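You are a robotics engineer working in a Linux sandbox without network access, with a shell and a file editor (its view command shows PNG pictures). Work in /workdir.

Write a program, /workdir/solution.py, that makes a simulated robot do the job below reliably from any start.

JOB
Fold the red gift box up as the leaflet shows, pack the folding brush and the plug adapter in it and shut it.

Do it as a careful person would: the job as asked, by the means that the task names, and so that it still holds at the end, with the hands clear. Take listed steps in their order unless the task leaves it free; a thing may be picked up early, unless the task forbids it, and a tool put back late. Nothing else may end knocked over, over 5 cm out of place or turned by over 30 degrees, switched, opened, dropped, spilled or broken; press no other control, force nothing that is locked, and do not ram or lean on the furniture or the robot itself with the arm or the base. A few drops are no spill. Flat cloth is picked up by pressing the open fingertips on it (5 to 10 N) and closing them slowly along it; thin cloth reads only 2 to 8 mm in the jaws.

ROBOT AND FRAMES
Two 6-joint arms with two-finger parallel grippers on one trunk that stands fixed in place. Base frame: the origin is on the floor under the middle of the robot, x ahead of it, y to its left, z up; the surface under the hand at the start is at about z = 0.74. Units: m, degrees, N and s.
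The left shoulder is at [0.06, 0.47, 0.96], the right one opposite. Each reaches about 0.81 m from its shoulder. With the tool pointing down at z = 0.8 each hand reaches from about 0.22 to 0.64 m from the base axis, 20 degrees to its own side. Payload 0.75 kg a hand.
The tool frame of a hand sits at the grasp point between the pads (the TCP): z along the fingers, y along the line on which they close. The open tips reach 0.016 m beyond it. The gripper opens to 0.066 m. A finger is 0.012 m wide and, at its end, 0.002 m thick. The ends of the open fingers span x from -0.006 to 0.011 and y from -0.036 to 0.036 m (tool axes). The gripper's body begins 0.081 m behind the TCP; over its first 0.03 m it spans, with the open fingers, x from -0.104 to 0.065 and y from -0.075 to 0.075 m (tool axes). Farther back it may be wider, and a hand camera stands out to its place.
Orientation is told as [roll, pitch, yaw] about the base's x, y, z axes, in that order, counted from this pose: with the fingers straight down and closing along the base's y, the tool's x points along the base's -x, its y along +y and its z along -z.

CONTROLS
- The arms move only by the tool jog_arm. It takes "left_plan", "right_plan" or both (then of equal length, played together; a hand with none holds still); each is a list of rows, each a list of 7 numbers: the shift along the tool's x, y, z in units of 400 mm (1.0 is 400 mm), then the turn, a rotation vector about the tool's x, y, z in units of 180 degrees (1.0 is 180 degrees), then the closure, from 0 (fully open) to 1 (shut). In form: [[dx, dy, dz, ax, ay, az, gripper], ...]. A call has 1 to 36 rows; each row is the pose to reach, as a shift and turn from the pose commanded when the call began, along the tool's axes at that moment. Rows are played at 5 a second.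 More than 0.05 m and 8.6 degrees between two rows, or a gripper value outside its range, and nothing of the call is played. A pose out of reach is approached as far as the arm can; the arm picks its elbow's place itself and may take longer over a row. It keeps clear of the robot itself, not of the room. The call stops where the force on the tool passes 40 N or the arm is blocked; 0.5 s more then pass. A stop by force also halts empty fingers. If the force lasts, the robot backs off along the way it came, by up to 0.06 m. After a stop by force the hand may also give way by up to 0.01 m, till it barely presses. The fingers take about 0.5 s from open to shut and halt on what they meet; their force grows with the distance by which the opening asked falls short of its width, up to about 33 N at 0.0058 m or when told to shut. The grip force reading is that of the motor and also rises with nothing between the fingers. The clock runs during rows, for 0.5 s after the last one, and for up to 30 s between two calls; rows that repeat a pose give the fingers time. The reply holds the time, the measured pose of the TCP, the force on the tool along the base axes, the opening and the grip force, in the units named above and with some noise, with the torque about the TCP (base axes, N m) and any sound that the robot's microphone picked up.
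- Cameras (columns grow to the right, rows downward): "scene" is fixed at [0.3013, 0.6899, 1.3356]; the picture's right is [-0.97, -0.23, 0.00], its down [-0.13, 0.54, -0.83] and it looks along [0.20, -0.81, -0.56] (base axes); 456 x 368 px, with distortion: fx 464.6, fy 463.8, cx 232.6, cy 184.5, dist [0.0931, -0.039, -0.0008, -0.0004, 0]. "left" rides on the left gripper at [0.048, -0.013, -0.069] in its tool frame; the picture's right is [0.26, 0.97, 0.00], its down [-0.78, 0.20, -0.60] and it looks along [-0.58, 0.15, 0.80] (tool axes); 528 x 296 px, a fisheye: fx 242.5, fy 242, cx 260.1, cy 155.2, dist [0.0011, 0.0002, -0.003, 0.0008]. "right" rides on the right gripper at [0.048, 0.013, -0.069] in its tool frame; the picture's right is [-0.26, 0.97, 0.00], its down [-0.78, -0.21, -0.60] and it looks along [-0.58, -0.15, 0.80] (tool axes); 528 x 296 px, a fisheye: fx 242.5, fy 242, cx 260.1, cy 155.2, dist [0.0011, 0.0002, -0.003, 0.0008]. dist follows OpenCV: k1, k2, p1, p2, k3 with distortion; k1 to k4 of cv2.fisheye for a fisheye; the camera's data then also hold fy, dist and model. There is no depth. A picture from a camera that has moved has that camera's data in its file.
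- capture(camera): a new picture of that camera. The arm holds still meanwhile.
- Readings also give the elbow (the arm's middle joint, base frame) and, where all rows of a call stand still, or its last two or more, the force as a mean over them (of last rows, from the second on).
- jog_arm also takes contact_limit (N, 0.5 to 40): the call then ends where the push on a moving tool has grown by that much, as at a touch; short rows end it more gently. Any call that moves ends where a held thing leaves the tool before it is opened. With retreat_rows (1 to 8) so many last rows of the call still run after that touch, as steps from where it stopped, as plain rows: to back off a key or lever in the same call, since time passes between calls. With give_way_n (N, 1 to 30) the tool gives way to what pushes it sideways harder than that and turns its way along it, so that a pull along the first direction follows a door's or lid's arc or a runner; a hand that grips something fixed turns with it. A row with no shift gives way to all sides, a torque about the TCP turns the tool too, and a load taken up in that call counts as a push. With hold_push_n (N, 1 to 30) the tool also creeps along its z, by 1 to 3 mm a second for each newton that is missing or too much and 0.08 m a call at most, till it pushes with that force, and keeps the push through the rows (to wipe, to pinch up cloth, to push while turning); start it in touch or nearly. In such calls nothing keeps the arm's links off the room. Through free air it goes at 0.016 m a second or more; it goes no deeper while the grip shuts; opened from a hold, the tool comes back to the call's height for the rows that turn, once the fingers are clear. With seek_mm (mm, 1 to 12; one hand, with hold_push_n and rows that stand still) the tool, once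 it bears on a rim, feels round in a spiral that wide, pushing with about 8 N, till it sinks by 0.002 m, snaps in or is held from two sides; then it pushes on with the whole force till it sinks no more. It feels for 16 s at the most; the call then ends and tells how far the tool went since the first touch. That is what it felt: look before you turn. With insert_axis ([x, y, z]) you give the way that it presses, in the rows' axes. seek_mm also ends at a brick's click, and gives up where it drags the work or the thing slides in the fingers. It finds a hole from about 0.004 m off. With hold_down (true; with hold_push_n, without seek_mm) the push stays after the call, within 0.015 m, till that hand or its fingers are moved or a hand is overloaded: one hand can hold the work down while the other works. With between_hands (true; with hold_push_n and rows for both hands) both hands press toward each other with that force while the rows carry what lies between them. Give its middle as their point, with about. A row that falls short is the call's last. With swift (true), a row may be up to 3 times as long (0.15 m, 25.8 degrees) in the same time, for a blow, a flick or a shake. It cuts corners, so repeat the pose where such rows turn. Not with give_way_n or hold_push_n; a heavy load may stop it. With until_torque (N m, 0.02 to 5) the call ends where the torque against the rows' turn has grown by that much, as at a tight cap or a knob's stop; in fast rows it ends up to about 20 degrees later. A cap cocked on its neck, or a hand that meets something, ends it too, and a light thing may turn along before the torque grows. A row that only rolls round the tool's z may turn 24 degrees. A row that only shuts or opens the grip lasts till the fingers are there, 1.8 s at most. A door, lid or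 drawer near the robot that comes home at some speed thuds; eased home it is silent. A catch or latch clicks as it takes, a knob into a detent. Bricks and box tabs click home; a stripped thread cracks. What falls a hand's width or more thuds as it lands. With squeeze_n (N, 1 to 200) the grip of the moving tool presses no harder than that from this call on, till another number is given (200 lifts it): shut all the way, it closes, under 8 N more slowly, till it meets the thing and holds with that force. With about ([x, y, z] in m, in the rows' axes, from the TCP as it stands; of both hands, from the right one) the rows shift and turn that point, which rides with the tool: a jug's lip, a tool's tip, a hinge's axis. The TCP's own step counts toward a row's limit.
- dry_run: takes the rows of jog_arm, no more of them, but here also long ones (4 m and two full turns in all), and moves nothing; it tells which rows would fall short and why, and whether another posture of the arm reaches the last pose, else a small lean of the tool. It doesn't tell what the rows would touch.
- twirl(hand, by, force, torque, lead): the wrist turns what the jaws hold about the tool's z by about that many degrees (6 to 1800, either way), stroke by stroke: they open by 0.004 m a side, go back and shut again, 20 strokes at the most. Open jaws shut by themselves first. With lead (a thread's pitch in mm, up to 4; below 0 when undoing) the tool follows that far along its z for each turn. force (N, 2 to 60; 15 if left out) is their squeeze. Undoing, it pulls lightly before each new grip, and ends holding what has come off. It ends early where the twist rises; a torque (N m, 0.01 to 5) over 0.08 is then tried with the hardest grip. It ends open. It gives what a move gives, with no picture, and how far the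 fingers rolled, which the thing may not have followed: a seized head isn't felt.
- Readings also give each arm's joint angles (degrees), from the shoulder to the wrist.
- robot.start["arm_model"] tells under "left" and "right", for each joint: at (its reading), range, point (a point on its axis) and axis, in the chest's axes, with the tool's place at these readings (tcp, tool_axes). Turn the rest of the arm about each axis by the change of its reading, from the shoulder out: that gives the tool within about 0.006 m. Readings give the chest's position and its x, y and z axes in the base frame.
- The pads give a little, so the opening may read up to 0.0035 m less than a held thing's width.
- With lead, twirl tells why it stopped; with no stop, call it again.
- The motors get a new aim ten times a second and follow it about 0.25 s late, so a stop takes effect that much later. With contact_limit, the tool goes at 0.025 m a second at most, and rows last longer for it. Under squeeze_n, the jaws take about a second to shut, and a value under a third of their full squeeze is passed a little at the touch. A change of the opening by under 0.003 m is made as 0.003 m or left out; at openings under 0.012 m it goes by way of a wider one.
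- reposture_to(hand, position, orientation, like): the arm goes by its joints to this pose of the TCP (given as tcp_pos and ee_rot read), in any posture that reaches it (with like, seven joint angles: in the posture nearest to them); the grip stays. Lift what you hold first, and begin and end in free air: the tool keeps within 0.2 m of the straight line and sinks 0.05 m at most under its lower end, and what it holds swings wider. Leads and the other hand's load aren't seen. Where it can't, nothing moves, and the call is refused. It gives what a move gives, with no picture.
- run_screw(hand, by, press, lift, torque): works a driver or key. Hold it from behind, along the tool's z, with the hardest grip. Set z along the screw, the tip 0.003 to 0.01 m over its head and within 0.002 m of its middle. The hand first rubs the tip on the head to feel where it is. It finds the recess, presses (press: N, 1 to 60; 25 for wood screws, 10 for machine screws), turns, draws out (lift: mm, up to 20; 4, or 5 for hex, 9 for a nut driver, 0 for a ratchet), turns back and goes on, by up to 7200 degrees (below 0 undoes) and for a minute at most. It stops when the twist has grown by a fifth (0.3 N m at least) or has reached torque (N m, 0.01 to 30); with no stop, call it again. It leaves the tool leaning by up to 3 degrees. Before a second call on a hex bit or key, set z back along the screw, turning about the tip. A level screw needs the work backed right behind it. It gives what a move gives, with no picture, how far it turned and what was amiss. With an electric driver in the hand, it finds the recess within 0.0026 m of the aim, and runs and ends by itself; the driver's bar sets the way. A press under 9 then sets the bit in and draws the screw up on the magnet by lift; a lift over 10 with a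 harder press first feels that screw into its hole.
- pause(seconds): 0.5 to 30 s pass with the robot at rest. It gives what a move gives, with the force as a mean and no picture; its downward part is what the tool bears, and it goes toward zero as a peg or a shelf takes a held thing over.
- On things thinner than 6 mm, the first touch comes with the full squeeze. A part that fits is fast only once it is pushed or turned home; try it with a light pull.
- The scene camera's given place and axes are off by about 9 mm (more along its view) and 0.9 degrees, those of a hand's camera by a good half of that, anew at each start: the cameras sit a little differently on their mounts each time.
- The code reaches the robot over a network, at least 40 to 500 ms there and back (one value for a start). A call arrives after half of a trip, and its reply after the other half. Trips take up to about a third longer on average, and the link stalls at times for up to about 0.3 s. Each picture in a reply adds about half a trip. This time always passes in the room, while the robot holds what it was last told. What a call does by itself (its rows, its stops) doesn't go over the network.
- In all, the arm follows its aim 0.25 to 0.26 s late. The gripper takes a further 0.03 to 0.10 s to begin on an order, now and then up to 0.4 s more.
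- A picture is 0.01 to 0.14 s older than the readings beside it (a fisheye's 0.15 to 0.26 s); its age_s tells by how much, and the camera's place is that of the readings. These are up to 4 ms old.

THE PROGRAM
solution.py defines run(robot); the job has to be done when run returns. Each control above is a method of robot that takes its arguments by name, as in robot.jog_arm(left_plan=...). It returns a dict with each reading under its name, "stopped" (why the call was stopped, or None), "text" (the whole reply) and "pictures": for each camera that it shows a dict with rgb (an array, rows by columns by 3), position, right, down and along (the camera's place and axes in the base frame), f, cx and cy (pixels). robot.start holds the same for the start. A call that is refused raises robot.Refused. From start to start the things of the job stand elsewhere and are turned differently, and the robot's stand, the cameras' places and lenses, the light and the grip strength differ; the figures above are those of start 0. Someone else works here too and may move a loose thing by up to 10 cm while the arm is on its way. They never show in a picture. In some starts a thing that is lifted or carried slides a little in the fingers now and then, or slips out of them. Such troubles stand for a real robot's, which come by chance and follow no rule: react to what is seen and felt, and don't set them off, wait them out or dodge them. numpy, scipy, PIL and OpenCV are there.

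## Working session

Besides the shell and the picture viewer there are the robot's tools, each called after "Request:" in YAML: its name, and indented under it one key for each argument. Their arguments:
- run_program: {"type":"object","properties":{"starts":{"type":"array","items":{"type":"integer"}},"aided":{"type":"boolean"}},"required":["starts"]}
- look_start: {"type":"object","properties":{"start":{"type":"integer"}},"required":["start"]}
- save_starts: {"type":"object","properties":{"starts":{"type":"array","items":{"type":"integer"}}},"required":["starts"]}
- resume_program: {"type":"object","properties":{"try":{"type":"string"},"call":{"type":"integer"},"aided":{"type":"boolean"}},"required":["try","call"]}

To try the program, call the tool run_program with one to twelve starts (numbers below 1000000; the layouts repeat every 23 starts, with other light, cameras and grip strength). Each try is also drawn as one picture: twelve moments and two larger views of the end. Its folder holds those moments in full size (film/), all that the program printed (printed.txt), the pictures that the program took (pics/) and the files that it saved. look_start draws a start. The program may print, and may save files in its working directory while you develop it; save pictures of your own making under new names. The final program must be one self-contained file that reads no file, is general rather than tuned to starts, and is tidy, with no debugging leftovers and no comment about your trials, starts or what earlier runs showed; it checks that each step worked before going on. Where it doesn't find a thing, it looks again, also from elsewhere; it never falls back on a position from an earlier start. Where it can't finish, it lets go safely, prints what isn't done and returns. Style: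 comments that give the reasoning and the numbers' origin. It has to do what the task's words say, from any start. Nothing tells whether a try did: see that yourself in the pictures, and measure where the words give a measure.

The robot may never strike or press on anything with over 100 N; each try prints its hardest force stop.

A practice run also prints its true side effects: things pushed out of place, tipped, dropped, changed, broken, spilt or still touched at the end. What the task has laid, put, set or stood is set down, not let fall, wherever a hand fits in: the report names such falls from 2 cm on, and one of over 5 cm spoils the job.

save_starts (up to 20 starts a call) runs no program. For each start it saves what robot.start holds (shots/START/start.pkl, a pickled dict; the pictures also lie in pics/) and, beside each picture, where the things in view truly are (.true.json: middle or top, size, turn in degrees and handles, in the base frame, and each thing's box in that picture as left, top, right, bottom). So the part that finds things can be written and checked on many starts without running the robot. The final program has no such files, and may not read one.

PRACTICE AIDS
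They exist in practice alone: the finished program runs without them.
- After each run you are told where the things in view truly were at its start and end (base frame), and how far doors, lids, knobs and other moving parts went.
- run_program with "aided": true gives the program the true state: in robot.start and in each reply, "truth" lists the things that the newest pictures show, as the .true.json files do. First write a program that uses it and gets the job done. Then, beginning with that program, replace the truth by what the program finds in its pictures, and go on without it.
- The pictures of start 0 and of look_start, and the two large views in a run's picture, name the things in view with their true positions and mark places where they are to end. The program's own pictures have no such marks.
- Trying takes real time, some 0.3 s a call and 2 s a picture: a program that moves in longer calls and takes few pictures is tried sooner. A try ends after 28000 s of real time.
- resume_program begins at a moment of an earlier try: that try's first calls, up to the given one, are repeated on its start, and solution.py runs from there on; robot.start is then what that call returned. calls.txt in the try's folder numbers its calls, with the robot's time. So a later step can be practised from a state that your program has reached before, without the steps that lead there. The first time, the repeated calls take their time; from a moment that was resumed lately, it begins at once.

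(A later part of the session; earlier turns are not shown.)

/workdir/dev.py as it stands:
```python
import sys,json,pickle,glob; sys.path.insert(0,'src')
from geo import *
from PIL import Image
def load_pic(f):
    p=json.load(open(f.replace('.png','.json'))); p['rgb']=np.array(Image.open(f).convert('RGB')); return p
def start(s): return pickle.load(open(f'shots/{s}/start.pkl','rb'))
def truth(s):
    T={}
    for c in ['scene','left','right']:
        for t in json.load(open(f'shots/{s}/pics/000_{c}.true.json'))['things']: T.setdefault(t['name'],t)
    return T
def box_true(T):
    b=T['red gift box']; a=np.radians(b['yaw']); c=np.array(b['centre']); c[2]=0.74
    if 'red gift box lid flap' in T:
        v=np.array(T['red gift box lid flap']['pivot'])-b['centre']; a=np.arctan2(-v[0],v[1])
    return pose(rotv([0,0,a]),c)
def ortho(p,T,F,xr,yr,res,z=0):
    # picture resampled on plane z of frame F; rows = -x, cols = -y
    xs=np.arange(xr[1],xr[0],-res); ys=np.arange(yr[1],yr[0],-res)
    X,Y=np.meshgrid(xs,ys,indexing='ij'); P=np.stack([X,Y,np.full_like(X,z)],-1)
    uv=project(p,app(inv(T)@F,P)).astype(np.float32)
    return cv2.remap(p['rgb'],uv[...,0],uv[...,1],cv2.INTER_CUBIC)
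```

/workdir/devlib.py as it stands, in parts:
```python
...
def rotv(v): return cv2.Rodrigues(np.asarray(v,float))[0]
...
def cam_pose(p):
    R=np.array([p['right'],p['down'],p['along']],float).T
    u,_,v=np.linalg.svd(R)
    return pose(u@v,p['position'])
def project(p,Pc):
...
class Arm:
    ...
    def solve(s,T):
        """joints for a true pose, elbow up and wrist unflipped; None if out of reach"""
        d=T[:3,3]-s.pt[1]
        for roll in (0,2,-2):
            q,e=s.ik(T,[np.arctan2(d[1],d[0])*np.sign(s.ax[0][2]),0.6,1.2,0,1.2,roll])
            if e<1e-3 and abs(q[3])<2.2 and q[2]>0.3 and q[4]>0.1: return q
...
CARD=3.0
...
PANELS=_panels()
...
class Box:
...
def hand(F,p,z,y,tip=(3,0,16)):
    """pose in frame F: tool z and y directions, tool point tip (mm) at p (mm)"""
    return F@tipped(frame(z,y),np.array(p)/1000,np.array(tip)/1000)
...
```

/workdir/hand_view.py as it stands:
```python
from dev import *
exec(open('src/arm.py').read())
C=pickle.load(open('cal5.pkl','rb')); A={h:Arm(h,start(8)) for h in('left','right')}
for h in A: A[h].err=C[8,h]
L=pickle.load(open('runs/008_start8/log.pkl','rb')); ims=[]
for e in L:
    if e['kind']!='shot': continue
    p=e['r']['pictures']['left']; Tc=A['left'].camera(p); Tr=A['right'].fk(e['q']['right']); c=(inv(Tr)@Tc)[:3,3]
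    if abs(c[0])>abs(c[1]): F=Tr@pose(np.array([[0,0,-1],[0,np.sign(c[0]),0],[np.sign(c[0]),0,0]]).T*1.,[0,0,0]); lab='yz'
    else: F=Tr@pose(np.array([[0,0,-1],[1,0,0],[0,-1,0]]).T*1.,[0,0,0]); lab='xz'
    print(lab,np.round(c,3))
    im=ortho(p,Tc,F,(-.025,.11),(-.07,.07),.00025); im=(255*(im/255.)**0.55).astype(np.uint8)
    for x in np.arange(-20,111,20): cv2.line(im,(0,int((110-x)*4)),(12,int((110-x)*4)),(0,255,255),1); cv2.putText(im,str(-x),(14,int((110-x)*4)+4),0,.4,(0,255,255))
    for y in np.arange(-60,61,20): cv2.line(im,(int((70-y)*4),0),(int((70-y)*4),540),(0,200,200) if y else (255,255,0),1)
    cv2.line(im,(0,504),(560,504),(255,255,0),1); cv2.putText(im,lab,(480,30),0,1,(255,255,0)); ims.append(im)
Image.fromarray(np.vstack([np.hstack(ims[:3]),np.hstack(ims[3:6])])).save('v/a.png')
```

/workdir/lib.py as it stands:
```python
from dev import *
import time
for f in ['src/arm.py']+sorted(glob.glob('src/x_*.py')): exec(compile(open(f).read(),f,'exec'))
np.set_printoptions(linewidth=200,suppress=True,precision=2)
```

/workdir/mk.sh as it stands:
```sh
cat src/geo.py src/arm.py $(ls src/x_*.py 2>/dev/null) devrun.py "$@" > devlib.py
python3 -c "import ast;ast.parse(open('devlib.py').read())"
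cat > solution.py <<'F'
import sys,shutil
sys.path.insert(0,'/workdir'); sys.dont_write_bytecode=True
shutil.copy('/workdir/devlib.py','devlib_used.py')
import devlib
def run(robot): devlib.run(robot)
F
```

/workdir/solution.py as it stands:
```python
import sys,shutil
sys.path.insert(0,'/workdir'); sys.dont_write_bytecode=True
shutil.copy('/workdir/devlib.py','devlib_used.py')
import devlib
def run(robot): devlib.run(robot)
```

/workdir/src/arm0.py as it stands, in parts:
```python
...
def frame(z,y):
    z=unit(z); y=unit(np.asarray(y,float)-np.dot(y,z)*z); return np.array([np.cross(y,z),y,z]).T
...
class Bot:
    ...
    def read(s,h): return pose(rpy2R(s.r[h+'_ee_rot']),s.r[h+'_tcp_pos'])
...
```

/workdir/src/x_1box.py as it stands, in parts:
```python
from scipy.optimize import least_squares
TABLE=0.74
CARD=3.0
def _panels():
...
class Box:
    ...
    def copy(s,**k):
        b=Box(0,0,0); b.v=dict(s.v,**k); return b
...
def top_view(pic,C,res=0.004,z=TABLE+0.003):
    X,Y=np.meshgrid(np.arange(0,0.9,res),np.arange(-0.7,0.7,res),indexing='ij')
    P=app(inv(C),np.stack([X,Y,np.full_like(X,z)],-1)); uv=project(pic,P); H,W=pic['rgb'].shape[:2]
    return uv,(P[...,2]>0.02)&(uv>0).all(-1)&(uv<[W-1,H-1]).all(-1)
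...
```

```bash
cd /workdir; mkdir -p old; mv src/arm.py src/arm0.py old/; cp src/geo.py src/x_1box.py old/; mv cal?.py fit0.py hand_view.py rect1.py tab*.py exp1.py old/
cat > src/geo.py <<'E'
import cv2
import numpy as np
from scipy.optimize import least_squares
from scipy.spatial.transform import Rotation

# ---------------------------------------------------------------- geometry
# Poses are 4x4 matrices in metres; most helpers also take stacks of them.

X, Y, Z = np.eye(3)
TABLE = 0.74


def mm(*values):
    return np.array(values, float) / 1000


def unit(v):
    return np.asarray(v, float) / np.linalg.norm(v, axis=-1, keepdims=True)


def pose(R=np.eye(3), p=(0, 0, 0)):
    R, p = np.asarray(R, float), np.asarray(p, float)
    T = np.zeros(np.broadcast_shapes(R.shape[:-2], p.shape[:-1]) + (4, 4))
    T[..., :3, :3], T[..., :3, 3], T[..., 3, 3] = R, p, 1
    return T


def rotation(v):
    return cv2.Rodrigues(np.asarray(v, float))[0]


def rotvec(R):
    return Rotation.from_matrix(R).as_rotvec()


def about(axis, radians):
    """Turn about coordinate axis 0, 1 or 2."""
    c, s = np.cos(radians), np.sin(radians)
    i, j = (axis + 1) % 3, (axis + 2) % 3
    T = np.zeros(np.shape(c) + (4, 4))
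    T[..., axis, axis] = T[..., 3, 3] = 1
    T[..., i, i], T[..., j, j], T[..., j, i], T[..., i, j] = c, c, s, -s
    return T


def turn(axis, degrees):
    return about(axis, np.radians(degrees))


def move(*millimetres):
    return pose(p=np.stack(np.broadcast_arrays(*millimetres), -1) / 1000)


def twist(v):
    return pose(rotation(v[:3]), v[3:6])


def inv(T):
    Rt = np.swapaxes(T[..., :3, :3], -1, -2)
    return pose(Rt, -(Rt @ T[..., :3, 3:])[..., 0])


def apply(T, points):
    points = np.asarray(points, float)
    moved = points @ np.swapaxes(T[..., :3, :3], -1, -2)
    return moved + (T[..., None, :3, 3] if points.ndim > 1 else T[..., :3, 3])


def between(A, B, t):
    R = A[:3, :3] @ rotation(t * rotvec(A[:3, :3].T @ B[:3, :3]))
    return pose(R, A[:3, 3] + t * (B[:3, 3] - A[:3, 3]))


def apart(A, B):
    """Distance (m) and angle (degrees) between two poses."""
    cos = (np.sum(A[:3, :3] * B[:3, :3]) - 1) / 2
    return np.linalg.norm(B[:3, 3] - A[:3, 3]), np.degrees(np.arccos(np.clip(cos, -1, 1)))


def polyline(poses, step, degrees):
    """The poses, with straight pieces filled in between them."""
    out = [poses[0]]
    for A, B in zip(poses, poses[1:]):
        d, a = apart(A, B)
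        n = int(max(1, np.ceil(d / step), np.ceil(a / degrees)))
        out += [between(A, B, k / n) for k in range(1, n + 1)]
    return np.array(out)


def wrap(degrees):
    return (degrees + 180) % 360 - 180


def camera_pose(pic):
    u, _, vt = np.linalg.svd(np.array([pic["right"], pic["down"], pic["along"]], float).T)
    return pose(u @ vt, pic["position"])


def project(pic, points):
    """Pixels of points given in the camera's frame."""
    k = pic["dist"]
    x, y, z = np.moveaxis(np.asarray(points, float), -1, 0)
    if pic["model"] == "fisheye":
        r = np.hypot(x, y) + 1e-12
        t = np.minimum(np.arctan2(r, z), 1.7)
        d = t * np.polyval([k[3], k[2], k[1], k[0], 1], t * t) / r
        u, v = x * d, y * d
    else:
        x, y = x / np.maximum(z, 1e-3), y / np.maximum(z, 1e-3)
        r2 = np.minimum(x * x + y * y, 1.5)
        d = np.polyval([k[4], k[1], k[0], 1], r2)
        u = x * d + 2 * k[2] * x * y + k[3] * (r2 + 2 * x * x)
        v = y * d + k[2] * (r2 + 2 * y * y) + 2 * k[3] * x * y
    return np.stack([pic["f"] * u + pic["cx"], pic["fy"] * v + pic["cy"]], -1)


def sample(image, uv):
    uv = uv.astype(np.float32)
    return cv2.remap(image, uv[..., 0], uv[..., 1], cv2.INTER_LINEAR, borderMode=cv2.BORDER_REPLICATE)
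E
cat > src/arm.py <<'E'


# -------------------------------------------------------------------- arms

class Trouble(Exception):
    """A step did not go as planned."""


DOWN = turn(1, 180)
LINKS = 0.3059, 0.3, 0.2          # upper arm, forearm, wrist to TCP (arm_model)
KINK = np.radians(11.31)          # the upper arm's bend: its angle less the shoulder's reading
LIMITS = np.radians([[-175, -92.7, -9.3, -175, -105, -175], [175, 81.3, 166.7, 175, 126, 175]])
STIFFNESS = np.degrees([0.9, 4.6, 4.0, 0.6, 0.65, 0.18])  # N m / rad, from pressing on the table
JOINTS = [0, 1, 3, 4, 5, 6]       # of the seven readings; the third never moves


class Arm:
    """Kinematics and servo model of one arm.

    `err` holds what the readings don't know: the base's turn and shift (6), the joints'
    zero errors (6) and the camera's mount (6). Poses that include it are called true.
    """

    def __init__(self, hand, start):
        self.hand = hand
        self.mirror = np.array([-1, 1, 1, -1, 1, -1]) if hand == "left" else np.ones(6)
        self.kink = np.array([0, KINK, -KINK, 0, 0, 0])
        self.shoulder = np.add(start["arm_model"][hand]["point"][1], start["chest position"])
        self.err = np.zeros(18)
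        self.update(start)
        self.mount = inv(self.read) @ camera_pose(start["pictures"][hand])
        self.command = self.read      # the pose last commanded
        self.aim = self.q             # the joints that command is to give
        self.sense = np.zeros(6)      # the way each joint last moved
        self.closure = 0.0

    def update(self, reply):
        R = Rotation.from_euler("xyz", reply[self.hand + "_ee_rot"], degrees=True).as_matrix()
        self.read = pose(R, reply[self.hand + "_tcp_pos"]) @ DOWN
        q = np.radians(reply[self.hand + "_joint angles"])[JOINTS] * self.mirror + self.kink
        self.q = self.refine(q, self.read)
        self.gap = 1000 * reply[self.hand + "_finger_gap"]
        self.force = np.array(reply.get(self.hand + "_mean force", reply[self.hand + "_force"]))

    def chain(self, q, err):
        """Frames after each joint, and the tool's."""
        q = np.asarray(q) + err[6:12]
        T, frames = pose(p=self.shoulder) @ twist(err), []
        for i, (axis, length) in enumerate(zip((2, 1, 1, 2, 1, 2), (0, 0, LINKS[0], LINKS[1], 0, 0))):
            T = T @ pose(p=length * Z) @ about(axis, q[..., i])
            frames.append(T)
        return frames + [T @ pose(p=LINKS[2] * Z)]

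    def fk(self, q, err=None):
        return self.chain(q, self.err if err is None else err)[-1]

    def nominal(self, q):
        return self.fk(q, np.zeros(18))

    def axes(self, q):
        """Origins and axes of the joints, and the tool's pose."""
        frames = self.chain(q, np.zeros(18))
        axes = [T[:3, k] for T, k in zip(frames, (2, 1, 1, 2, 1, 2))]
        return np.array(frames)[:6, :3, 3], np.array(axes), frames[-1]

    def refine(self, q, read):
        """The joint readings are rounded to 0.1 degrees; the pose reading is finer."""
        at, axes, T = self.axes(q)
        J = np.vstack([np.cross(axes, T[:3, 3] - at).T, 0.1 * axes.T])
        e = np.r_[read[:3, 3] - T[:3, 3], 0.1 * rotvec(read[:3, :3] @ T[:3, :3].T)]
        return q + np.linalg.solve(J.T @ J + 1e-4 * np.eye(6), J.T @ e)

    def ik(self, T):
        """Joints for true poses, elbow up and wrist not flipped; NaN where out of reach."""
        T = inv(pose(p=self.shoulder) @ twist(self.err)) @ T
        x, y, z = np.moveaxis(T[..., :3, 3] - LINKS[2] * T[..., :3, 2], -1, 0)
        a, b = LINKS[:2]
        cos = (x * x + y * y + z * z - a * a - b * b) / (2 * a * b)
        bend = np.arccos(np.where(np.abs(cos) < 1, cos, np.nan))
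        waist = np.arctan2(y, x)
        lift = np.arctan2(np.hypot(x, y), z) - np.arctan2(b * np.sin(bend), a + b * np.cos(bend))
        M = about(1, -lift - bend) @ about(2, -waist) @ T
        wrist = [np.arctan2(M[..., 1, 2], M[..., 0, 2]), np.arccos(np.clip(M[..., 2, 2], -1, 1)),
                 np.arctan2(M[..., 2, 1], -M[..., 2, 0])]
        return np.stack([waist, lift, bend] + wrist, -1) - self.err[6:12]

    def slack(self, q):
        """Degrees left along a joint path (last but one axis) to a limit or a singular posture."""
        room = np.degrees(np.minimum(q - LIMITS[0], LIMITS[1] - q))
        room[..., 1] *= 2         # a degree at the shoulder is worth more than one at the wrist
        room[..., 2] = np.minimum(room[..., 2], np.degrees(q[..., 2]) - 15)
        room[..., 4] = np.minimum(room[..., 4], np.degrees(q[..., 4]) - 8)
        jump = np.abs(np.diff(q, axis=-2)).max((-1, -2), initial=0) > 2.2
        return np.where(jump, -99, np.nan_to_num(room, nan=-99).min((-1, -2)))

    @property
    def now(self):
        return self.fk(self.q)

    @property
    def goal(self):
        return self.fk(self.aim)

    def camera(self, q, err=None):
        err = self.err if err is None else err
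        return self.fk(q, err) @ self.mount @ twist(err[12:])

    def lead(self, q, push):
        """The command that brings the soft joints to q and has them push with that force (N).

        Each joint sags under the links' weight and trails its command by a friction band;
        masses and bands were fitted to free moves.
        """
        at, axes, T = self.axes(q)
        weight = np.zeros(6)
        for mass, centre, n in ((0.8, (at[1] + at[2]) / 2, 2), (0.75, (at[2] + at[4]) / 2, 4),
                                (0.75, apply(T, mm(-15, 0, -120)), 6), (0.1, apply(T, mm(0, 0, -148)), 5)):
            weight[:n] += np.sum(axes[:n] * np.cross(centre - at[:n], -9.81 * mass * Z), 1)
        sag = np.radians([0, 0.158, 0.18, 0.65, 0.45, 0]) * weight
        band = np.radians([0.26, 0.13 + 0.08 * abs(weight[1]), 0.45, 0.12, 0.09, 0.22])
        self.sense = np.clip(self.sense + (q - self.aim) / np.radians(0.08), -1, 1)
        self.aim = q
        return q - sag + self.sense * band + np.cross(axes, T[:3, 3] - at) @ push / STIFFNESS


def closure_for(gap):
    return float(np.clip(1 - gap / 66, 0, 1))


class Body:
    """Plays paths of true poses on the robot and takes pictures."""

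    def __init__(self, robot):
        self.robot = robot
        self.arms = [Arm(hand, robot.start) for hand in ("left", "right")]
        self.reply = robot.start

    def call(self, control, **arguments):
        try:
            reply = getattr(self.robot, control)(**arguments)
        except self.robot.Refused as refusal:
            raise Trouble(f"{control} was refused: {refusal}")
        if "left_tcp_pos" in reply:
            self.reply = reply
            for arm in self.arms:
                arm.update(reply)
        return reply

    def sync(self, arm, q):
        """Go to joints q close by. Rows are relative to the last command; this makes it known exactly."""
        q = arm.lead(q, np.zeros(3))
        T = arm.nominal(q)
        like = np.zeros(7)
        like[JOINTS] = np.degrees((q - arm.kink) * arm.mirror)
        angles = Rotation.from_matrix((T @ DOWN)[:3, :3]).as_euler("xyz", degrees=True)
        self.call("reposture_to", hand=arm.hand, position=T[:3, 3].tolist(), orientation=angles.tolist(),
                  like=like.tolist())
        arm.command = T

    def play(self, arm, joints, gap=None, push=0.0, hold=0, **options):
        """Follow a joint path. gap (mm) and push (N, down or a vector) may change evenly: (from, to)."""
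        n = len(joints)
        gaps = 66 * (1 - arm.closure) if gap is None else gap
        gaps = np.linspace(*gaps, n + 1)[1:] if isinstance(gaps, tuple) else np.broadcast_to(gaps, n)
        push = -push * Z if np.isscalar(push) else push
        rows = [(arm.command, None)]
        for q, width in zip(joints, gaps):
            steps = polyline([rows[-1][0], arm.nominal(arm.lead(q, push))], 0.048, 8.3)
            rows += [(T, closure_for(width)) for T in steps[1:]]
        rows = rows[1:] + rows[-1:] * hold
        for i in range(0, len(rows), 36):
            plan = []
            for T, closure in rows[i:i + 36]:
                D = inv(arm.command) @ T
                plan.append(np.r_[D[:3, 3] / 0.4, rotvec(D[:3, :3]) / np.pi, closure].tolist())
            reply = self.call("jog_arm", **{arm.hand + "_plan": plan}, **options)
            arm.command, arm.closure = T, closure
            if reply["stopped"] or "out of reach" in reply["text"]:
                arm.command, arm.aim = arm.read, arm.q
                raise Trouble(f"the {arm.hand} arm was stopped: {reply['stopped']}")

    def go(self, arm, *poses, step=0.015, degrees=5, **how):
        """Follow straight pieces through true poses."""
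        joints = arm.ik(polyline([arm.goal, *poses], step, degrees))
        if arm.slack(joints) < -4:
            raise Trouble(f"the {arm.hand} arm cannot follow its path")
        self.play(arm, joints[1:], **how)

    def swing(self, arm, q, **how):
        """Go to q along a straight line in joint space."""
        dense = np.linspace(arm.aim, q, int(np.abs(q - arm.aim).max() / 0.015) + 2)
        poses, keep = arm.fk(dense), [0]
        for i in range(1, len(dense)):
            d, a = apart(poses[keep[-1]], poses[i])
            if d > 0.03 or a > 6.5:
                keep.append(i)
        self.play(arm, np.vstack([dense[keep[1:]], q]), **how)

    def wait(self, seconds):
        self.call("pause", seconds=seconds)

    def picture(self, arm=None):
        name = arm.hand if arm else "scene"
        pic = dict(self.call("capture", camera=name)["pictures"][name], arm=arm)
        if arm:
            pic.update(q=arm.refine(arm.q, camera_pose(pic) @ inv(arm.mount)), gap=arm.gap)
        return pic
E
python3 - <<'E'
s=open('/workdir/src/x_1box.py').read()
s=s.replace("from scipy.optimize import least_squares\nTABLE=0.74\n","").replace('rotv(','rotation(').replace('app(','apply(')
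import re
s=re.sub(r"def sample.*\n","",s).replace("X,Y=np.meshgrid","U,V=np.meshgrid").replace("np.stack([X,Y,np.full_like(X,z)]","np.stack([U,V,np.full_like(U,z)]")
open('/workdir/src/x_1box.py','w').write(s)
d=open('/workdir/dev.py').read().replace('rotv(','rotation(').replace('app(','apply(').replace('X,Y=','U,V=').replace('[X,Y,np.full_like(X,z)]','[U,V,np.full_like(U,z)]')
open('/workdir/dev.py','w').write(d)
E
cat > t.py <<'E'
from lib import *
for h in('left','right'):
    st=start(8); a=Arm(h,st); print(np.degrees(a.q),apart(a.nominal(a.q),a.read),np.degrees(a.ik(a.read)-a.q))
    a.err=np.random.randn(18)*.02; print(np.abs(a.ik(a.fk(a.q))-a.q).max())
C=pickle.load(open('cal5.pkl','rb')); C2={}
for (s,h),e in C.items():
    e=e.copy()
    if h=='left': e[6:12]*=[-1,1,1,-1,1,-1]
    C2[s,h]=e
pickle.dump(C2,open('cal6.pkl','wb'))
E
python3 t.py
```

```text
[-56.67  50.03  37.19   0.    94.22 -56.26] (np.float64(2.713378642809978e-06), np.float64(0.0053727547536571415)) [-0.   -0.01  0.01  0.   -0.01 -0.  ]
8.881784197001252e-16
[29.87  7.52 87.42 -0.02 86.23 29.77] (np.float64(9.253112951218805e-07), np.float64(0.0010013370931762332)) [ 0.  0. -0. -0.  0.  0.]
2.220446049250313e-16
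```

```bash
cd /workdir; cat > devrun.py <<'E'

# dev helpers that are prepended to experiments
import pickle,os,sys,traceback,time
np.set_printoptions(linewidth=200,suppress=True,precision=1)
NAMES={'lid':'lid','lid flap':'flap','back wall':'back','left lid wing':'wingL','right lid wing':'wingR','left front ear':'earFL','right front ear':'earFR','left back ear':'earBL','right back ear':'earBR','left side':'sideL','right side':'sideR','front wall':'front','wall top':'rim','inner wall':'inner'}
PIV={'lid':(0,123.8),'flap':(0,246.6),'back':(0,66.5),'wingL':(-87,185.5),'wingR':(87,185.5),'earFL':(-120.7,-63.2),'earFR':(120.7,-63.2),'earBL':(-120.7,63.2),'earBR':(120.7,63.2),'sideL':(-91.5,0),'sideR':(91.5,0),'front':(0,-66.5),'rim':(0,-123.5),'inner':(0,-130.5)}
def truth_box(things,old=None):
    T={t['name'].replace('red gift box ',''):t for t in things}
    B=old.copy() if old else Box(0,0,0); parts={NAMES[k]:t for k,t in T.items() if k in NAMES}
    for n,t in parts.items(): B.v[n]=t['now']
    t=T.get('red gift box')
    if t: B.v.update(x=t['centre'][0],y=t['centre'][1],yaw=t['yaw'])
    if 'inside' in T: B.v['yaw']=T['inside']['yaw']
    if old and abs(wrap(B.v['yaw']-old.v['yaw']))>135: B.v['yaw']=wrap(B.v['yaw']+180)
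    def known(n): return n=='base' or (n in parts and known(PANELS[n][0]))
    use=[n for n in parts if known(PANELS[n][0])]
    if use:
        x0=np.array([B.v['x'],B.v['y'],B.v['yaw']])
        def res(x):
            fr=B.copy(x=x[0],y=x[1],yaw=x[2]).frames()
            return np.r_[np.concatenate([(apply(fr[n],mm(*PIV[n],1.5))-parts[n]['pivot'])[:2]*1000 for n in use]),(x-x0)*([1000,1000,1] if t else [1,1,.01])]
        x=least_squares(res,x0).x; B.v.update(x=x[0],y=x[1],yaw=x[2])
    B.seen=set(parts); B.lift=(t['centre'][2]-.7415,t.get('tilt')) if t else None
    return B
def brief(B):
    return '(%.4f %.4f %.1f) '%(B.v['x'],B.v['y'],B.v['yaw'])+' '.join('%s%s%.0f'%(n,'=' if n in getattr(B,'seen',PANELS) else '~',B.v[n]) for n in PANELS if n!='base' and abs(B.v[n])>1.5)+(' UP%s'%(np.round(B.lift[0]*1000),B.lift[1]).__repr__() if getattr(B,'lift',None) and (B.lift[0]>.001 or B.lift[1]) else '')
class DevBody(Body):
    def __init__(s,robot):
        super().__init__(robot); s.calls=0; s.log=[]; s.things=robot.start.get('truth',[]); s._tb=None; s._old=None; s.mem={}
    def call(s,control,**k):
        r=super().call(control,**k); s.calls+=1
        if 'truth' in r: s.things=r['truth']; s._old=s._tb or s._old; s._tb=None
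        s.log.append(dict(control=control,r={k:v for k,v in r.items() if k!='pictures'},aim=[a.aim for a in s.arms],q=[a.q for a in s.arms]))
        for l in r['text'].split('\n'):
            if any(w in l for w in('sound','heard','click','thud')): print('   ',s.calls,'SOUND',l)
        return r
    def picture(s,arm=None):
        p=super().picture(arm); s.log[-1]['pic']={k:(v.hand if k=='arm' and v else v) for k,v in p.items()}; return p
    @property
    def true(s):
        if s._tb is None: s._tb=truth_box(s.things,s._old)
        return s._tb
    def tell(s,a,tag=''):
        F=inv(s.true.F); T=F@a.now; D=F@a.goal
        print(s.calls,tag,a.hand[0],'tip',apply(T,mm(0,0,16))*1000,'off',(T[:3,3]-D[:3,3])*1000,'%.1f'%apart(T,D)[1],'F',F[:3,:3]@a.force,'gap %.1f'%a.gap,brief(s.true))
    def mark(s,name):
        rb,lg=s.robot,s.log; s.robot=None; s.log=[]
        pickle.dump(s,open('ck_%s_%d.pkl'%(name,s.calls),'wb')); s.robot,s.log=rb,lg; print('MARK',name,s.calls)
def run(robot):
    if robot.start['time_s']>0.5: b=pickle.load(open('/workdir/resume.pkl','rb')); b.robot=robot
    else: b=DevBody(robot)
    try: body(b,robot.start['time_s']>0.5)
    except Exception: traceback.print_exc(file=sys.stdout)
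    finally: pickle.dump(b.log,open('log.pkl','wb'))
E
cat > src/x_2ops.py <<'E'
def hinge(box,name):
    """frame on the parent's top face at the crease: x out across it, y along it, z up"""
    parent,at,axis,_=PANELS[name]; a=np.r_[axis,0]
    return box.frames()[parent]@pose(np.array([np.cross(Z,a),-a,Z]).T,mm(*at,CARD))
def straddle(H,roll=0,gap=66,lean=0,spin=1,at=(0,0,0)):
    """the fingers close across the crease; the inner one's tip is at `at`, the hand rolls inward about it"""
    corner=3 if abs(lean)<1 else 3-6*np.sign(lean*spin)
    return H@move(*at)@turn(1,-np.asarray(roll,float))@turn(0,lean)@turn(2,-90*spin)@DOWN@move(-corner,spin*np.asarray(gap)/2,-16)
E
cat > exp2.py <<'E'
def ready(b,s):
    C=pickle.load(open('/workdir/cal6.pkl','rb'))
    for a in b.arms: a.err=C[s,a.hand]; b.sync(a,a.q)
    L,R=b.arms
    b.swing(L,L.ik(pose(p=[.33,.33,1.0])@turn(2,-40)@DOWN))
def reach(b,a,T,gap=None):
    G=a.goal
    if G[2,3]<.86: b.go(a,move(0,0,1000*(.87-G[2,3]))@G)
    U=move(0,0,max(0,1000*(.87-T[2,3])))@T
    b.swing(a,a.ik(U),gap=gap); b.sync(a,a.aim); b.go(a,T,hold=1)
def best(a,f,**cands):
    import itertools
    out=[]
    for v in itertools.product(*cands.values()):
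        k=dict(zip(cands,v)); out.append((float(a.slack(a.ik(f(**k)))),k))
    out.sort(key=lambda x:-x[0]); print('best',out[:3]); return out[0][1]
def ratchet(b,a,name,along,goal,leans=(0,),L=57):
    k=best(a,lambda **k:straddle(hinge(b.true,name),np.linspace(-3,50,8),at=(-4,along,0),**k),spin=(1,-1),lean=leans)
    H=hinge(b.true,name); m=(66-L)/2
    def P(roll,gap,out=0,up=0): return straddle(H,roll,gap,at=(out,along,up),**k)
    reach(b,a,P(-2.6,66,-m,25),66); b.tell(a,'hover')
    b.go(a,P(-2.6,66,-m,0),step=.008); b.tell(a,'down')
    b.go(a,P(-2.6,66,-m,0),push=10,hold=1); b.tell(a,'press')
    for stroke in range(4):
        b.go(a,P(-2.6,L-3,1.5),push=10,gap=0,hold=6,squeeze_n=10); b.tell(a,'grip'); g=a.gap
        H=hinge(b.true,name)
        if g<10: break
        b.go(a,*[P(t,g,1.5) for t in range(0,51,5)],push=8,hold=10); b.tell(a,'rolled')
        b.go(a,P(50,66,1.5),push=8,gap=66,hold=2); b.tell(a,'open')
        b.go(a,*[P(t,66,0) for t in range(45,-1,-5)],push=8); b.tell(a,'back')
    H=hinge(b.true,name)
    b.go(a,*[P(t,3,-1.5,3) for t in np.linspace(0,goal-90,8)],push=3,hold=25); b.tell(a,'over')
    b.go(a,*[P(t,3,-1.5,3) for t in np.linspace(goal-90,0,8)],push=3); b.tell(a,'upright')
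    b.go(a,P(0,40,-10,3),gap=40,hold=2); b.tell(a,'open'); b.go(a,P(0,40,-10,70)); b.tell(a,'off')
def body(b,resumed):
    L,R=b.arms
    ready(b,8); F=b.true.F
    T=F@move(30,-20,3)@turn(2,0)@DOWN@move(-3,0,-16)
    reach(b,R,move(0,0,20)@T,66); b.go(R,T); b.go(R,T,push=8,hold=1); b.tell(R,'hold')
    T2=move(32,0,0)@T; b.go(R,T2,push=8,step=.01); b.tell(R,'dragged'); b.go(R,move(0,0,20)@T2); b.picture(R)
    b.mark('drag')
    ratchet(b,R,'sideL',0,125); b.picture(R); b.picture()
    b.mark('sideL')
E
sh mk.sh exp2.py; python3 - <<'E'
from lib import *
for spin in(1,-1):
  for lean in(0,20,-20):
    T=straddle(pose(),30,66,lean,spin); print(spin,lean,T[:3,1],T[:3,2],[apply(T,mm(x,-spin*33,16))*1000 for x in(-3,9)])
E
```

```text
1 0 [0.87 0.   0.5 ] [ 0.5  -0.   -0.87] [array([ 0., -6.,  0.]), array([0., 6., 0.])]
1 20 [0.87 0.   0.5 ] [ 0.47  0.34 -0.81] [array([ 0., -0.,  0.]), array([-2.05, 11.28,  3.55])]
1 -20 [0.87 0.   0.5 ] [ 0.47 -0.34 -0.81] [array([ -2.05, -11.28,   3.55]), array([0., 0., 0.])]
-1 0 [-0.87  0.   -0.5 ] [ 0.5   0.   -0.87] [array([0., 6., 0.]), array([ 0., -6.,  0.])]
-1 20 [-0.87  0.   -0.5 ] [ 0.47  0.34 -0.81] [array([-2.05, 11.28,  3.55]), array([0., 0., 0.])]
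-1 -20 [-0.87  0.   -0.5 ] [ 0.47 -0.34 -0.81] [array([0., 0., 0.]), array([ -2.05, -11.28,   3.55])]
```

Request:
run_program:
  starts: [8]
  aided: true

```text
start 8: the program ran to its end; ended at 28 s after 17 calls; force stops 0; side effects: none; picture: runs/016_start8/film.png
truly, at the start (base frame, m): red gift box middle [0.355, -0.144, 0.741], turned 2.0 degrees; folding brush middle [0.575, -0.019, 0.75], turned 47.0 degrees; red gift box inside top [0.355, -0.142, 0.743], turned 2.0 degrees; plug adapter middle [0.59, -0.214, 0.751], turned -128.0 degrees; red gift box lid middle [0.348, 0.041, 0.741], turned to -0.0 degrees (shut 90.0, open 0.0); red gift box back wall middle [0.352, -0.049, 0.741], turned to -0.0 degrees (shut 90.0, open 0.0); red gift box lid flap middle [0.344, 0.126, 0.741], turned to -0.0 degrees (shut 90.0, open 0.0); red gift box right lid wing middle [0.456, 0.049, 0.741], turned to 0.0 degrees (shut 90.0, open 0.0); red gift box left lid wing middle [0.24, 0.04, 0.741], turned to 0.0 degrees (shut 90.0, open 0.0); red gift box right back ear middle [0.472, -0.047, 0.741], turned to 0.0 degrees (shut 90.0, open 0.0); red gift box left back ear middle [0.232, -0.056, 0.741], turned to 0.0 degrees (shut 90.0, open 0.0); short finger middle [0.465, 0.195, 0.76], turned -90.0 degrees; red gift box inner wall middle [0.362, -0.302, 0.741], turned to -0.0 degrees (shut 90.0, open 0.0); red gift box wall top middle [0.361, -0.271, 0.741], turned to -0.0 degrees (shut 90.0, open 0.0); red gift box front wall middle [0.359, -0.239, 0.741], turned to -0.0 degrees (shut 90.0, open 0.0); red gift box right side middle [0.475, -0.139, 0.741], turned to -0.0 degrees (shut 90.0, open 0.0)
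truly, at the end (base frame, m): red gift box middle [0.381, -0.138, 0.741], turned 3.0 degrees; folding brush middle [0.575, -0.019, 0.75], turned 47.0 degrees; red gift box inside top [0.381, -0.137, 0.743], turned 3.0 degrees; plug adapter middle [0.59, -0.214, 0.751], turned -128.0 degrees; red gift box left side middle [0.261, -0.146, 0.742], turned to 0.1 degrees (shut 90.0, open 0.0); red gift box left back ear middle [0.255, -0.053, 0.742], turned to 0.1 degrees (shut 90.0, open 0.0); red gift box left front ear middle [0.266, -0.238, 0.742], turned to -0.0 degrees (shut 90.0, open 0.0); red gift box back wall middle [0.375, -0.043, 0.742], turned to 0.0 degrees (shut 90.0, open 0.0); red gift box front wall middle [0.386, -0.233, 0.742], turned to 0.0 degrees (shut 90.0, open 0.0); red gift box wall top middle [0.388, -0.265, 0.742], turned to -0.0 degrees (shut 90.0, open 0.0); red gift box left lid wing middle [0.261, 0.043, 0.742], turned to 0.0 degrees (shut 90.0, open 0.0); red gift box inner wall middle [0.39, -0.297, 0.742], turned to -0.0 degrees (shut 90.0, open 0.0); red gift box lid middle [0.369, 0.047, 0.742], turned to -0.0 degrees (shut 90.0, open 0.0); red gift box right side middle [0.501, -0.131, 0.742], turned to 0.1 degrees (shut 90.0, open 0.0); red gift box right back ear middle [0.495, -0.039, 0.742], turned to 0.1 degrees (shut 90.0, open 0.0); red gift box right front ear middle [0.506, -0.224, 0.742], turned to 0.0 degrees (shut 90.0, open 0.0)
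truly, parts that move: red gift box lid turns from 90 (shut) to 0 (open) degrees: -0 at the start, -0 to -0 on the way, -0 at the end; red gift box back wall turns from 90 (shut) to 0 (open) degrees: -0 at the start, -0 to -0 on the way, 0 at the end; red gift box lid flap turns from 90 (shut) to 0 (open) degrees: -0 at the start, -0 to -0 on the way, -0 at the end; red gift box right lid wing turns from 90 (shut) to 0 (open) degrees: 0 at the start, 0 to 0.1 on the way, 0.1 at the end; red gift box left lid wing turns from 90 (shut) to 0 (open) degrees: 0 at the start, 0 to 0 on the way, 0 at the end; red gift box right back ear turns from 90 (shut) to 0 (open) degrees: 0 at the start, 0 to 0.2 on the way, 0.1 at the end; red gift box left back ear turns from 90 (shut) to 0 (open) degrees: 0 at the start, 0 to 0.1 on the way, 0.1 at the end; red gift box inner wall turns from 90 (shut) to 0 (open) degrees: -0 at the start, -0 to -0 on the way, -0 at the end
8 hold r tip [ 31.8 -19.4   3.5] off [-1.   0.6  0.5] 0.3 F [-1.1 -1.2 13.9] gap 65.5 (0.3553 -0.1439 2.4) 
9 dragged r tip [ 32.2 -19.4   3.5] off [-7.6  8.   0.5] 1.4 F [-9.2 -4.1 12.6] gap 66.0 (0.3793 -0.1376 3.5) 
MARK drag 11
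best [(26.844461288376785, {'spin': 1, 'lean': 0}), (24.330918402453808, {'spin': -1, 'lean': 0})]
15 hover r tip [-119.4    3.4   27.1] off [0.6 0.4 0.6] 0.2 F [0.9 1.3 2.7] gap 66.0 (0.3807 -0.1385 3.5) 
16 down r tip [-120.     3.2    2.4] off [0.  0.2 0.9] 0.2 F [ 0.1 -0.4  5.6] gap 66.0 (0.3807 -0.1385 3.5) 
Traceback (most recent call last):
  File "/workdir/devlib.py", line 500, in run
    try: body(b,robot.start['time_s']>0.5)
         ~~~~^^^^^^^^^^^^^^^^^^^^^^^^^^^^^
  File "/workdir/devlib.py", line 544, in body
    ratchet(b,R,'sideL',0,125); b.picture(R); b.picture()
    ~~~~~~~^^^^^^^^^^^^^^^^^^^
  File "/workdir/devlib.py", line 525, in ratchet
    b.go(a,P(-2.6,66,-m,0),push=10,hold=1); b.tell(a,'press')
    ~~~~^^^^^^^^^^^^^^^^^^^^^^^^^^^^^^^^^^
  File "/workdir/devlib.py", line 306, in go
    self.play(arm, joints[1:], **how)
    ~~~~~~~~~^^^^^^^^^^^^^^^^^^^^^^^^
  File "/workdir/devlib.py", line 299, in play
    raise Trouble(f"the {arm.hand} arm was stopped: {reply['stopped']}")
devlib.Trouble: the right arm was stopped: None
```

```bash
cd /workdir; python3 - <<'E'
from lib import *
L=pickle.load(open('runs/016_start8/log.pkl','rb'))
for e in L[-3:]: print(e['r']['text'][:400],np.degrees(e['aim'][1]),np.degrees(e['q'][1]))
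print(L[-1]['r']['text'])
E
```

```text
time_s: 25.6
left_tcp_pos: [0.3265, 0.3301, 1.0]
left_ee_rot: [-3.9, 0.3, -39.0]
left_force: [2.0, -1.7, -0.6]
left_torque: [0.07, 0.03, 0.06]
left_finger_gap: 0.066
left_grip_force: 0.1
left_joint angles: [25.2, -8.9, 0.0, 111.7, 3.8, 78.5, -14.6]
left_elbow: [0.0711, 0.4652, 1.2659]
right_tcp_pos: [0.2573, -0.1359, 0.7844]
right_ee_rot: [-1.7, -1.8, 90.2]
right_force: [0.8, 1.4, 2.7]
right_torqu [ 59.74  35.82 102.54  -0.82  39.09 -29.98] [ 59.72  35.89 102.24  -0.87  39.46 -29.79]
time_s: 27.2
left_tcp_pos: [0.3264, 0.3301, 1.0]
left_ee_rot: [-3.9, 0.3, -39.0]
left_force: [0.8, -1.1, 1.0]
left_torque: [0.02, -0.01, 0.05]
left_finger_gap: 0.066
left_grip_force: 0.1
left_joint angles: [25.2, -8.9, 0.0, 111.7, 3.8, 78.5, -14.6]
left_elbow: [0.0711, 0.4652, 1.2659]
right_tcp_pos: [0.2569, -0.136, 0.7596]
right_ee_rot: [-1.7, -1.8, 90.2]
right_force: [0.1, -0.4, 5.6]
right_torqu [ 59.78  39.57 102.66  -1.07  35.22 -29.64] [ 59.77  39.51 102.49  -0.95  35.59 -29.65]
time_s: 28.3
left_tcp_pos: [0.3264, 0.3301, 1.0]
left_ee_rot: [-3.9, 0.3, -39.0]
left_force: [1.1, -1.9, -0.1]
left_torque: [0.03, -0.01, 0.04]
left_finger_gap: 0.066
left_grip_force: 0.1
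left_joint angles: [25.2, -8.9, 0.0, 111.7, 3.8, 78.5, -14.6]
left_elbow: [0.0711, 0.4652, 1.2659]
right_tcp_pos: [0.2569, -0.136, 0.7595]
right_ee_rot: [-1.7, -1.8, 90.2]
right_force: [2.1, 1.8, 9.6]
right_torqu [ 59.78  39.57 102.66  -1.07  35.22 -29.64] [ 59.77  39.52 102.49  -0.95  35.58 -29.65]
time_s: 28.3
left_tcp_pos: [0.3264, 0.3301, 1.0]
left_ee_rot: [-3.9, 0.3, -39.0]
left_force: [1.1, -1.9, -0.1]
left_torque: [0.03, -0.01, 0.04]
left_finger_gap: 0.066
left_grip_force: 0.1
left_joint angles: [25.2, -8.9, 0.0, 111.7, 3.8, 78.5, -14.6]
left_elbow: [0.0711, 0.4652, 1.2659]
right_tcp_pos: [0.2569, -0.136, 0.7595]
right_ee_rot: [-1.7, -1.8, 90.2]
right_force: [2.1, 1.8, 9.6]
right_torque: [-0.11, 0.48, 0.05]
right_finger_gap: 0.066
right_grip_force: 0.0
right_joint angles: [59.8, 28.4, 0.0, 113.7, -1.0, 35.6, -29.7]
right_elbow: [0.158, -0.3022, 1.1959]
right hand out of reach, approached as far as the arm can: row 1 (row 1: the arm would meet the robot's body; short by 0.009 m and 1.0 degrees)
right joints allow a turn about the tool's z of: [0.0, 0.0]
chest position: [-0.0001, 0.0, 0.9598]
chest axes: [[1.0, 0.0, 0.0001], [0.0, 1.0, 0.0], [-0.0001, 0.0, 1.0]]
```

```bash
cd /workdir; cp runs/016_start8/ck_drag_11.pkl resume.pkl; cat > exp3.py <<'E'
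import re
def body(b,resumed):
    L,R=b.arms
    for y in(-.14,):
      for yaw,tilt in ((90,0),(0,0),(180,0),(90,30),(45,0),(90,-30),(0,-30),(160,-30)):
        out=[]
        for z in (.73,.745,.76,.78,.80,.83):
            T0=pose(p=[.36,y,z])@turn(1,tilt)@turn(2,yaw)@DOWN; rows=[]
            for T in (pose(p=[0,0,.1])@T0,T0,pose(p=[-.22,0,0])@T0):
                D=inv(R.command)@T; rows.append(np.r_[D[:3,3]/.4,rotvec(D[:3,:3])/np.pi,0].tolist())
            r=b.robot.dry_run(right_plan=rows); t=r['text']
            if z==.73 and yaw==90 and tilt==0: print(r)
            m=re.search(r'row 3: ([^;]*); short by ([\d.]+) m',t); out.append((z,round(.14+float(m.group(2)),3),m.group(1)[-6:]) if m else (z,t[:200]))
        print(y,yaw,tilt,out)
E
sh mk.sh exp3.py
```

```text
(no output)
```

Request:
resume_program:
  try: "runs/016_start8"
  call: 11
  aided: true

```text
start 8: the program ran to its end; ended at 31 s after 48 calls; force stops 0; side effects: none; picture: runs/017_start8/film.png
truly, at the start (base frame, m): red gift box middle [0.355, -0.144, 0.741], turned 2.0 degrees; folding brush middle [0.575, -0.019, 0.75], turned 47.0 degrees; red gift box inside top [0.355, -0.142, 0.743], turned 2.0 degrees; plug adapter middle [0.59, -0.214, 0.751], turned -128.0 degrees; red gift box lid middle [0.348, 0.041, 0.741], turned to -0.0 degrees (shut 90.0, open 0.0); red gift box back wall middle [0.352, -0.049, 0.741], turned to -0.0 degrees (shut 90.0, open 0.0); red gift box lid flap middle [0.344, 0.126, 0.741], turned to -0.0 degrees (shut 90.0, open 0.0); red gift box right lid wing middle [0.456, 0.049, 0.741], turned to 0.0 degrees (shut 90.0, open 0.0); red gift box left lid wing middle [0.24, 0.04, 0.741], turned to 0.0 degrees (shut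 90.0, open 0.0); red gift box right back ear middle [0.472, -0.047, 0.741], turned to 0.0 degrees (shut 90.0, open 0.0); red gift box left back ear middle [0.232, -0.056, 0.741], turned to 0.0 degrees (shut 90.0, open 0.0); short finger middle [0.465, 0.195, 0.76], turned -90.0 degrees; red gift box inner wall middle [0.362, -0.302, 0.741], turned to -0.0 degrees (shut 90.0, open 0.0); red gift box wall top middle [0.361, -0.271, 0.741], turned to -0.0 degrees (shut 90.0, open 0.0); red gift box front wall middle [0.359, -0.239, 0.741], turned to -0.0 degrees (shut 90.0, open 0.0); red gift box right side middle [0.475, -0.139, 0.741], turned to -0.0 degrees (shut 90.0, open 0.0)
truly, at the end (base frame, m): red gift box middle [0.381, -0.138, 0.741], turned 3.0 degrees; folding brush middle [0.575, -0.019, 0.75], turned 47.0 degrees; red gift box inside top [0.381, -0.137, 0.743], turned 3.0 degrees; plug adapter middle [0.59, -0.214, 0.751], turned -128.0 degrees; red gift box right side middle [0.501, -0.131, 0.742], turned to 0.1 degrees (shut 90.0, open 0.0); red gift box front wall middle [0.386, -0.233, 0.742], turned to 0.0 degrees (shut 90.0, open 0.0); red gift box right front ear middle [0.506, -0.224, 0.742], turned to 0.0 degrees (shut 90.0, open 0.0); red gift box wall top middle [0.388, -0.265, 0.742], turned to -0.0 degrees (shut 90.0, open 0.0); red gift box back wall middle [0.375, -0.043, 0.742], turned to 0.0 degrees (shut 90.0, open 0.0); red gift box right back ear middle [0.495, -0.039, 0.742], turned to 0.1 degrees (shut 90.0, open 0.0); red gift box inner wall middle [0.39, -0.297, 0.742], turned to -0.0 degrees (shut 90.0, open 0.0); red gift box left side middle [0.261, -0.146, 0.742], turned to 0.1 degrees (shut 90.0, open 0.0); red gift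 box left front ear middle [0.266, -0.238, 0.742], turned to -0.0 degrees (shut 90.0, open 0.0); red gift box left back ear middle [0.255, -0.053, 0.742], turned to 0.1 degrees (shut 90.0, open 0.0); red gift box lid middle [0.369, 0.047, 0.742], turned to -0.0 degrees (shut 90.0, open 0.0); red gift box right lid wing middle [0.477, 0.056, 0.742], turned to 0.1 degrees (shut 90.0, open 0.0)
truly, parts that move: red gift box lid turns from 90 (shut) to 0 (open) degrees: -0 at the start, -0 to -0 on the way, -0 at the end; red gift box back wall turns from 90 (shut) to 0 (open) degrees: -0 at the start, -0 to -0 on the way, 0 at the end; red gift box lid flap turns from 90 (shut) to 0 (open) degrees: -0 at the start, -0 to -0 on the way, -0 at the end; red gift box right lid wing turns from 90 (shut) to 0 (open) degrees: 0 at the start, 0 to 0.1 on the way, 0.1 at the end; red gift box left lid wing turns from 90 (shut) to 0 (open) degrees: 0 at the start, 0 to 0 on the way, 0 at the end; red gift box right back ear turns from 90 (shut) to 0 (open) degrees: 0 at the start, 0 to 0.2 on the way, 0.1 at the end; red gift box left back ear turns from 90 (shut) to 0 (open) degrees: 0 at the start, 0 to 0.1 on the way, 0.1 at the end; red gift box inner wall turns from 90 (shut) to 0 (open) degrees: -0 at the start, -0 to -0 on the way, -0 at the end
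 right lid wing', 'centre': [0.477, 0.056, 0.742], 'handles': [[0.496, 0.072, 0.742]], 'moves': 'turns', 'axis': [0.06, -1.0, 0.0], 'pivot': [0.456, 0.052, 0.742], 'now': 0.1, 'shut_open': [90.0, 0.0]}], 'pictures': {}}
-0.14 90 0 [(0.73, 0.255, 's body'), (0.745, 0.255, 's body'), (0.76, 0.253, 's body'), (0.78, 0.239, 's body'), (0.8, 0.235, 's body'), (0.83, 0.223, 's body')]
-0.14 0 0 [(0.73, 0.243, 's body'), (0.745, 0.243, 's body'), (0.76, 0.238, 's body'), (0.78, 0.206, 's body'), (0.8, 0.198, 's body'), (0.83, 0.191, 's body')]
-0.14 180 0 [(0.73, 'right hand would fall short: row 1, 2, 3 (row 1: joint 6 at its end (1 is at the shoulder); short by 0.023 m and 52.0 degrees; no clear posture reaches the last pose from here)'), (0.745, 'right hand would fall short: row 1, 2, 3 (row 1: joint 6 at its end (1 is at the shoulder); short by 0.025 m and 51.0 degrees; no clear posture reaches the last pose from here)'), (0.76, 'right hand would fall short: row 1, 2, 3 (row 1: joint 6 at its end (1 is at the shoulder); short by 0.027 m and 51.0 degrees; no clear posture reaches the last pose from here)'), (0.78, 'right hand would fall short: row 1, 2, 3 (row 1: joint 6 at its end (1 is at the shoulder); short by 0.031 m and 51.0 degrees; no clear posture reaches the last pose from here)'), (0.8, 'right hand would fall short: row 1, 2, 3 (row 1: joint 6 at its end (1 is at the shoulder); short by 0.035 m and 51.0 degrees; no clear posture reaches the last pose from here)'), (0.83, 'right hand would fall short: row 1, 2, 3 (row 1: joint 6 at its end (1 is at the shoulder); short by 0.042 m and 51.0 degrees; no clear posture reaches the last pose from here)')]
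-0.14 90 30 [(0.73, 0.213, 's body'), (0.745, 0.216, 's body'), (0.76, 0.217, 's body'), (0.78, 0.219, 's body'), (0.8, 0.219, 's body'), (0.83, 0.217, 's body')]
-0.14 45 0 [(0.73, 0.243, 's body'), (0.745, 0.242, 's body'), (0.76, 0.242, 's body'), (0.78, 0.239, 's body'), (0.8, 0.232, 's body'), (0.83, 0.219, 's body')]
-0.14 90 -30 [(0.73, 0.293, 's body'), (0.745, 0.293, 's body'), (0.76, 0.293, 's body'), (0.78, 0.293, 's body'), (0.8, 0.285, 's body'), (0.83, 0.247, 's body')]
-0.14 0 -30 [(0.73, 0.286, 's body'), (0.745, 0.276, 's body'), (0.76, 0.276, 's body'), (0.78, 0.276, 's body'), (0.8, 0.268, 's body'), (0.83, 0.198, 's body')]
-0.14 160 -30 [(0.73, 0.334, 's body'), (0.745, 0.334, 's body'), (0.76, 0.334, 's body'), (0.78, 0.334, 's body'), (0.8, 0.32, 's body'), (0.83, 0.219, 's body')]
```

```bash
cd /workdir; python3 - <<'E'
s=open('exp2.py').read()
s=s[:s.index('def body')]
open('explib.py','w').write(s)
E
cat > exp2.py <<'E'
def body(b,resumed):
    L,R=b.arms; F=b.true.F
    T=F@move(30,-20,3)@turn(2,0)@DOWN@move(-3,0,-16)
    b.go(R,T); b.go(R,T,push=6,hold=1); b.tell(R,'hold')
    T2=move(16,0,0)@T; b.go(R,T2,push=np.array([3.,0,-6]),step=.01); b.tell(R,'dragged'); b.go(R,move(0,0,20)@T2); b.picture(R)
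    b.mark('drag')
    ratchet(b,R,'sideL',0,125); b.picture(R); b.picture()
    b.mark('sideL')
E
sh mk.sh explib.py exp2.py
```

```text
(no output)
```

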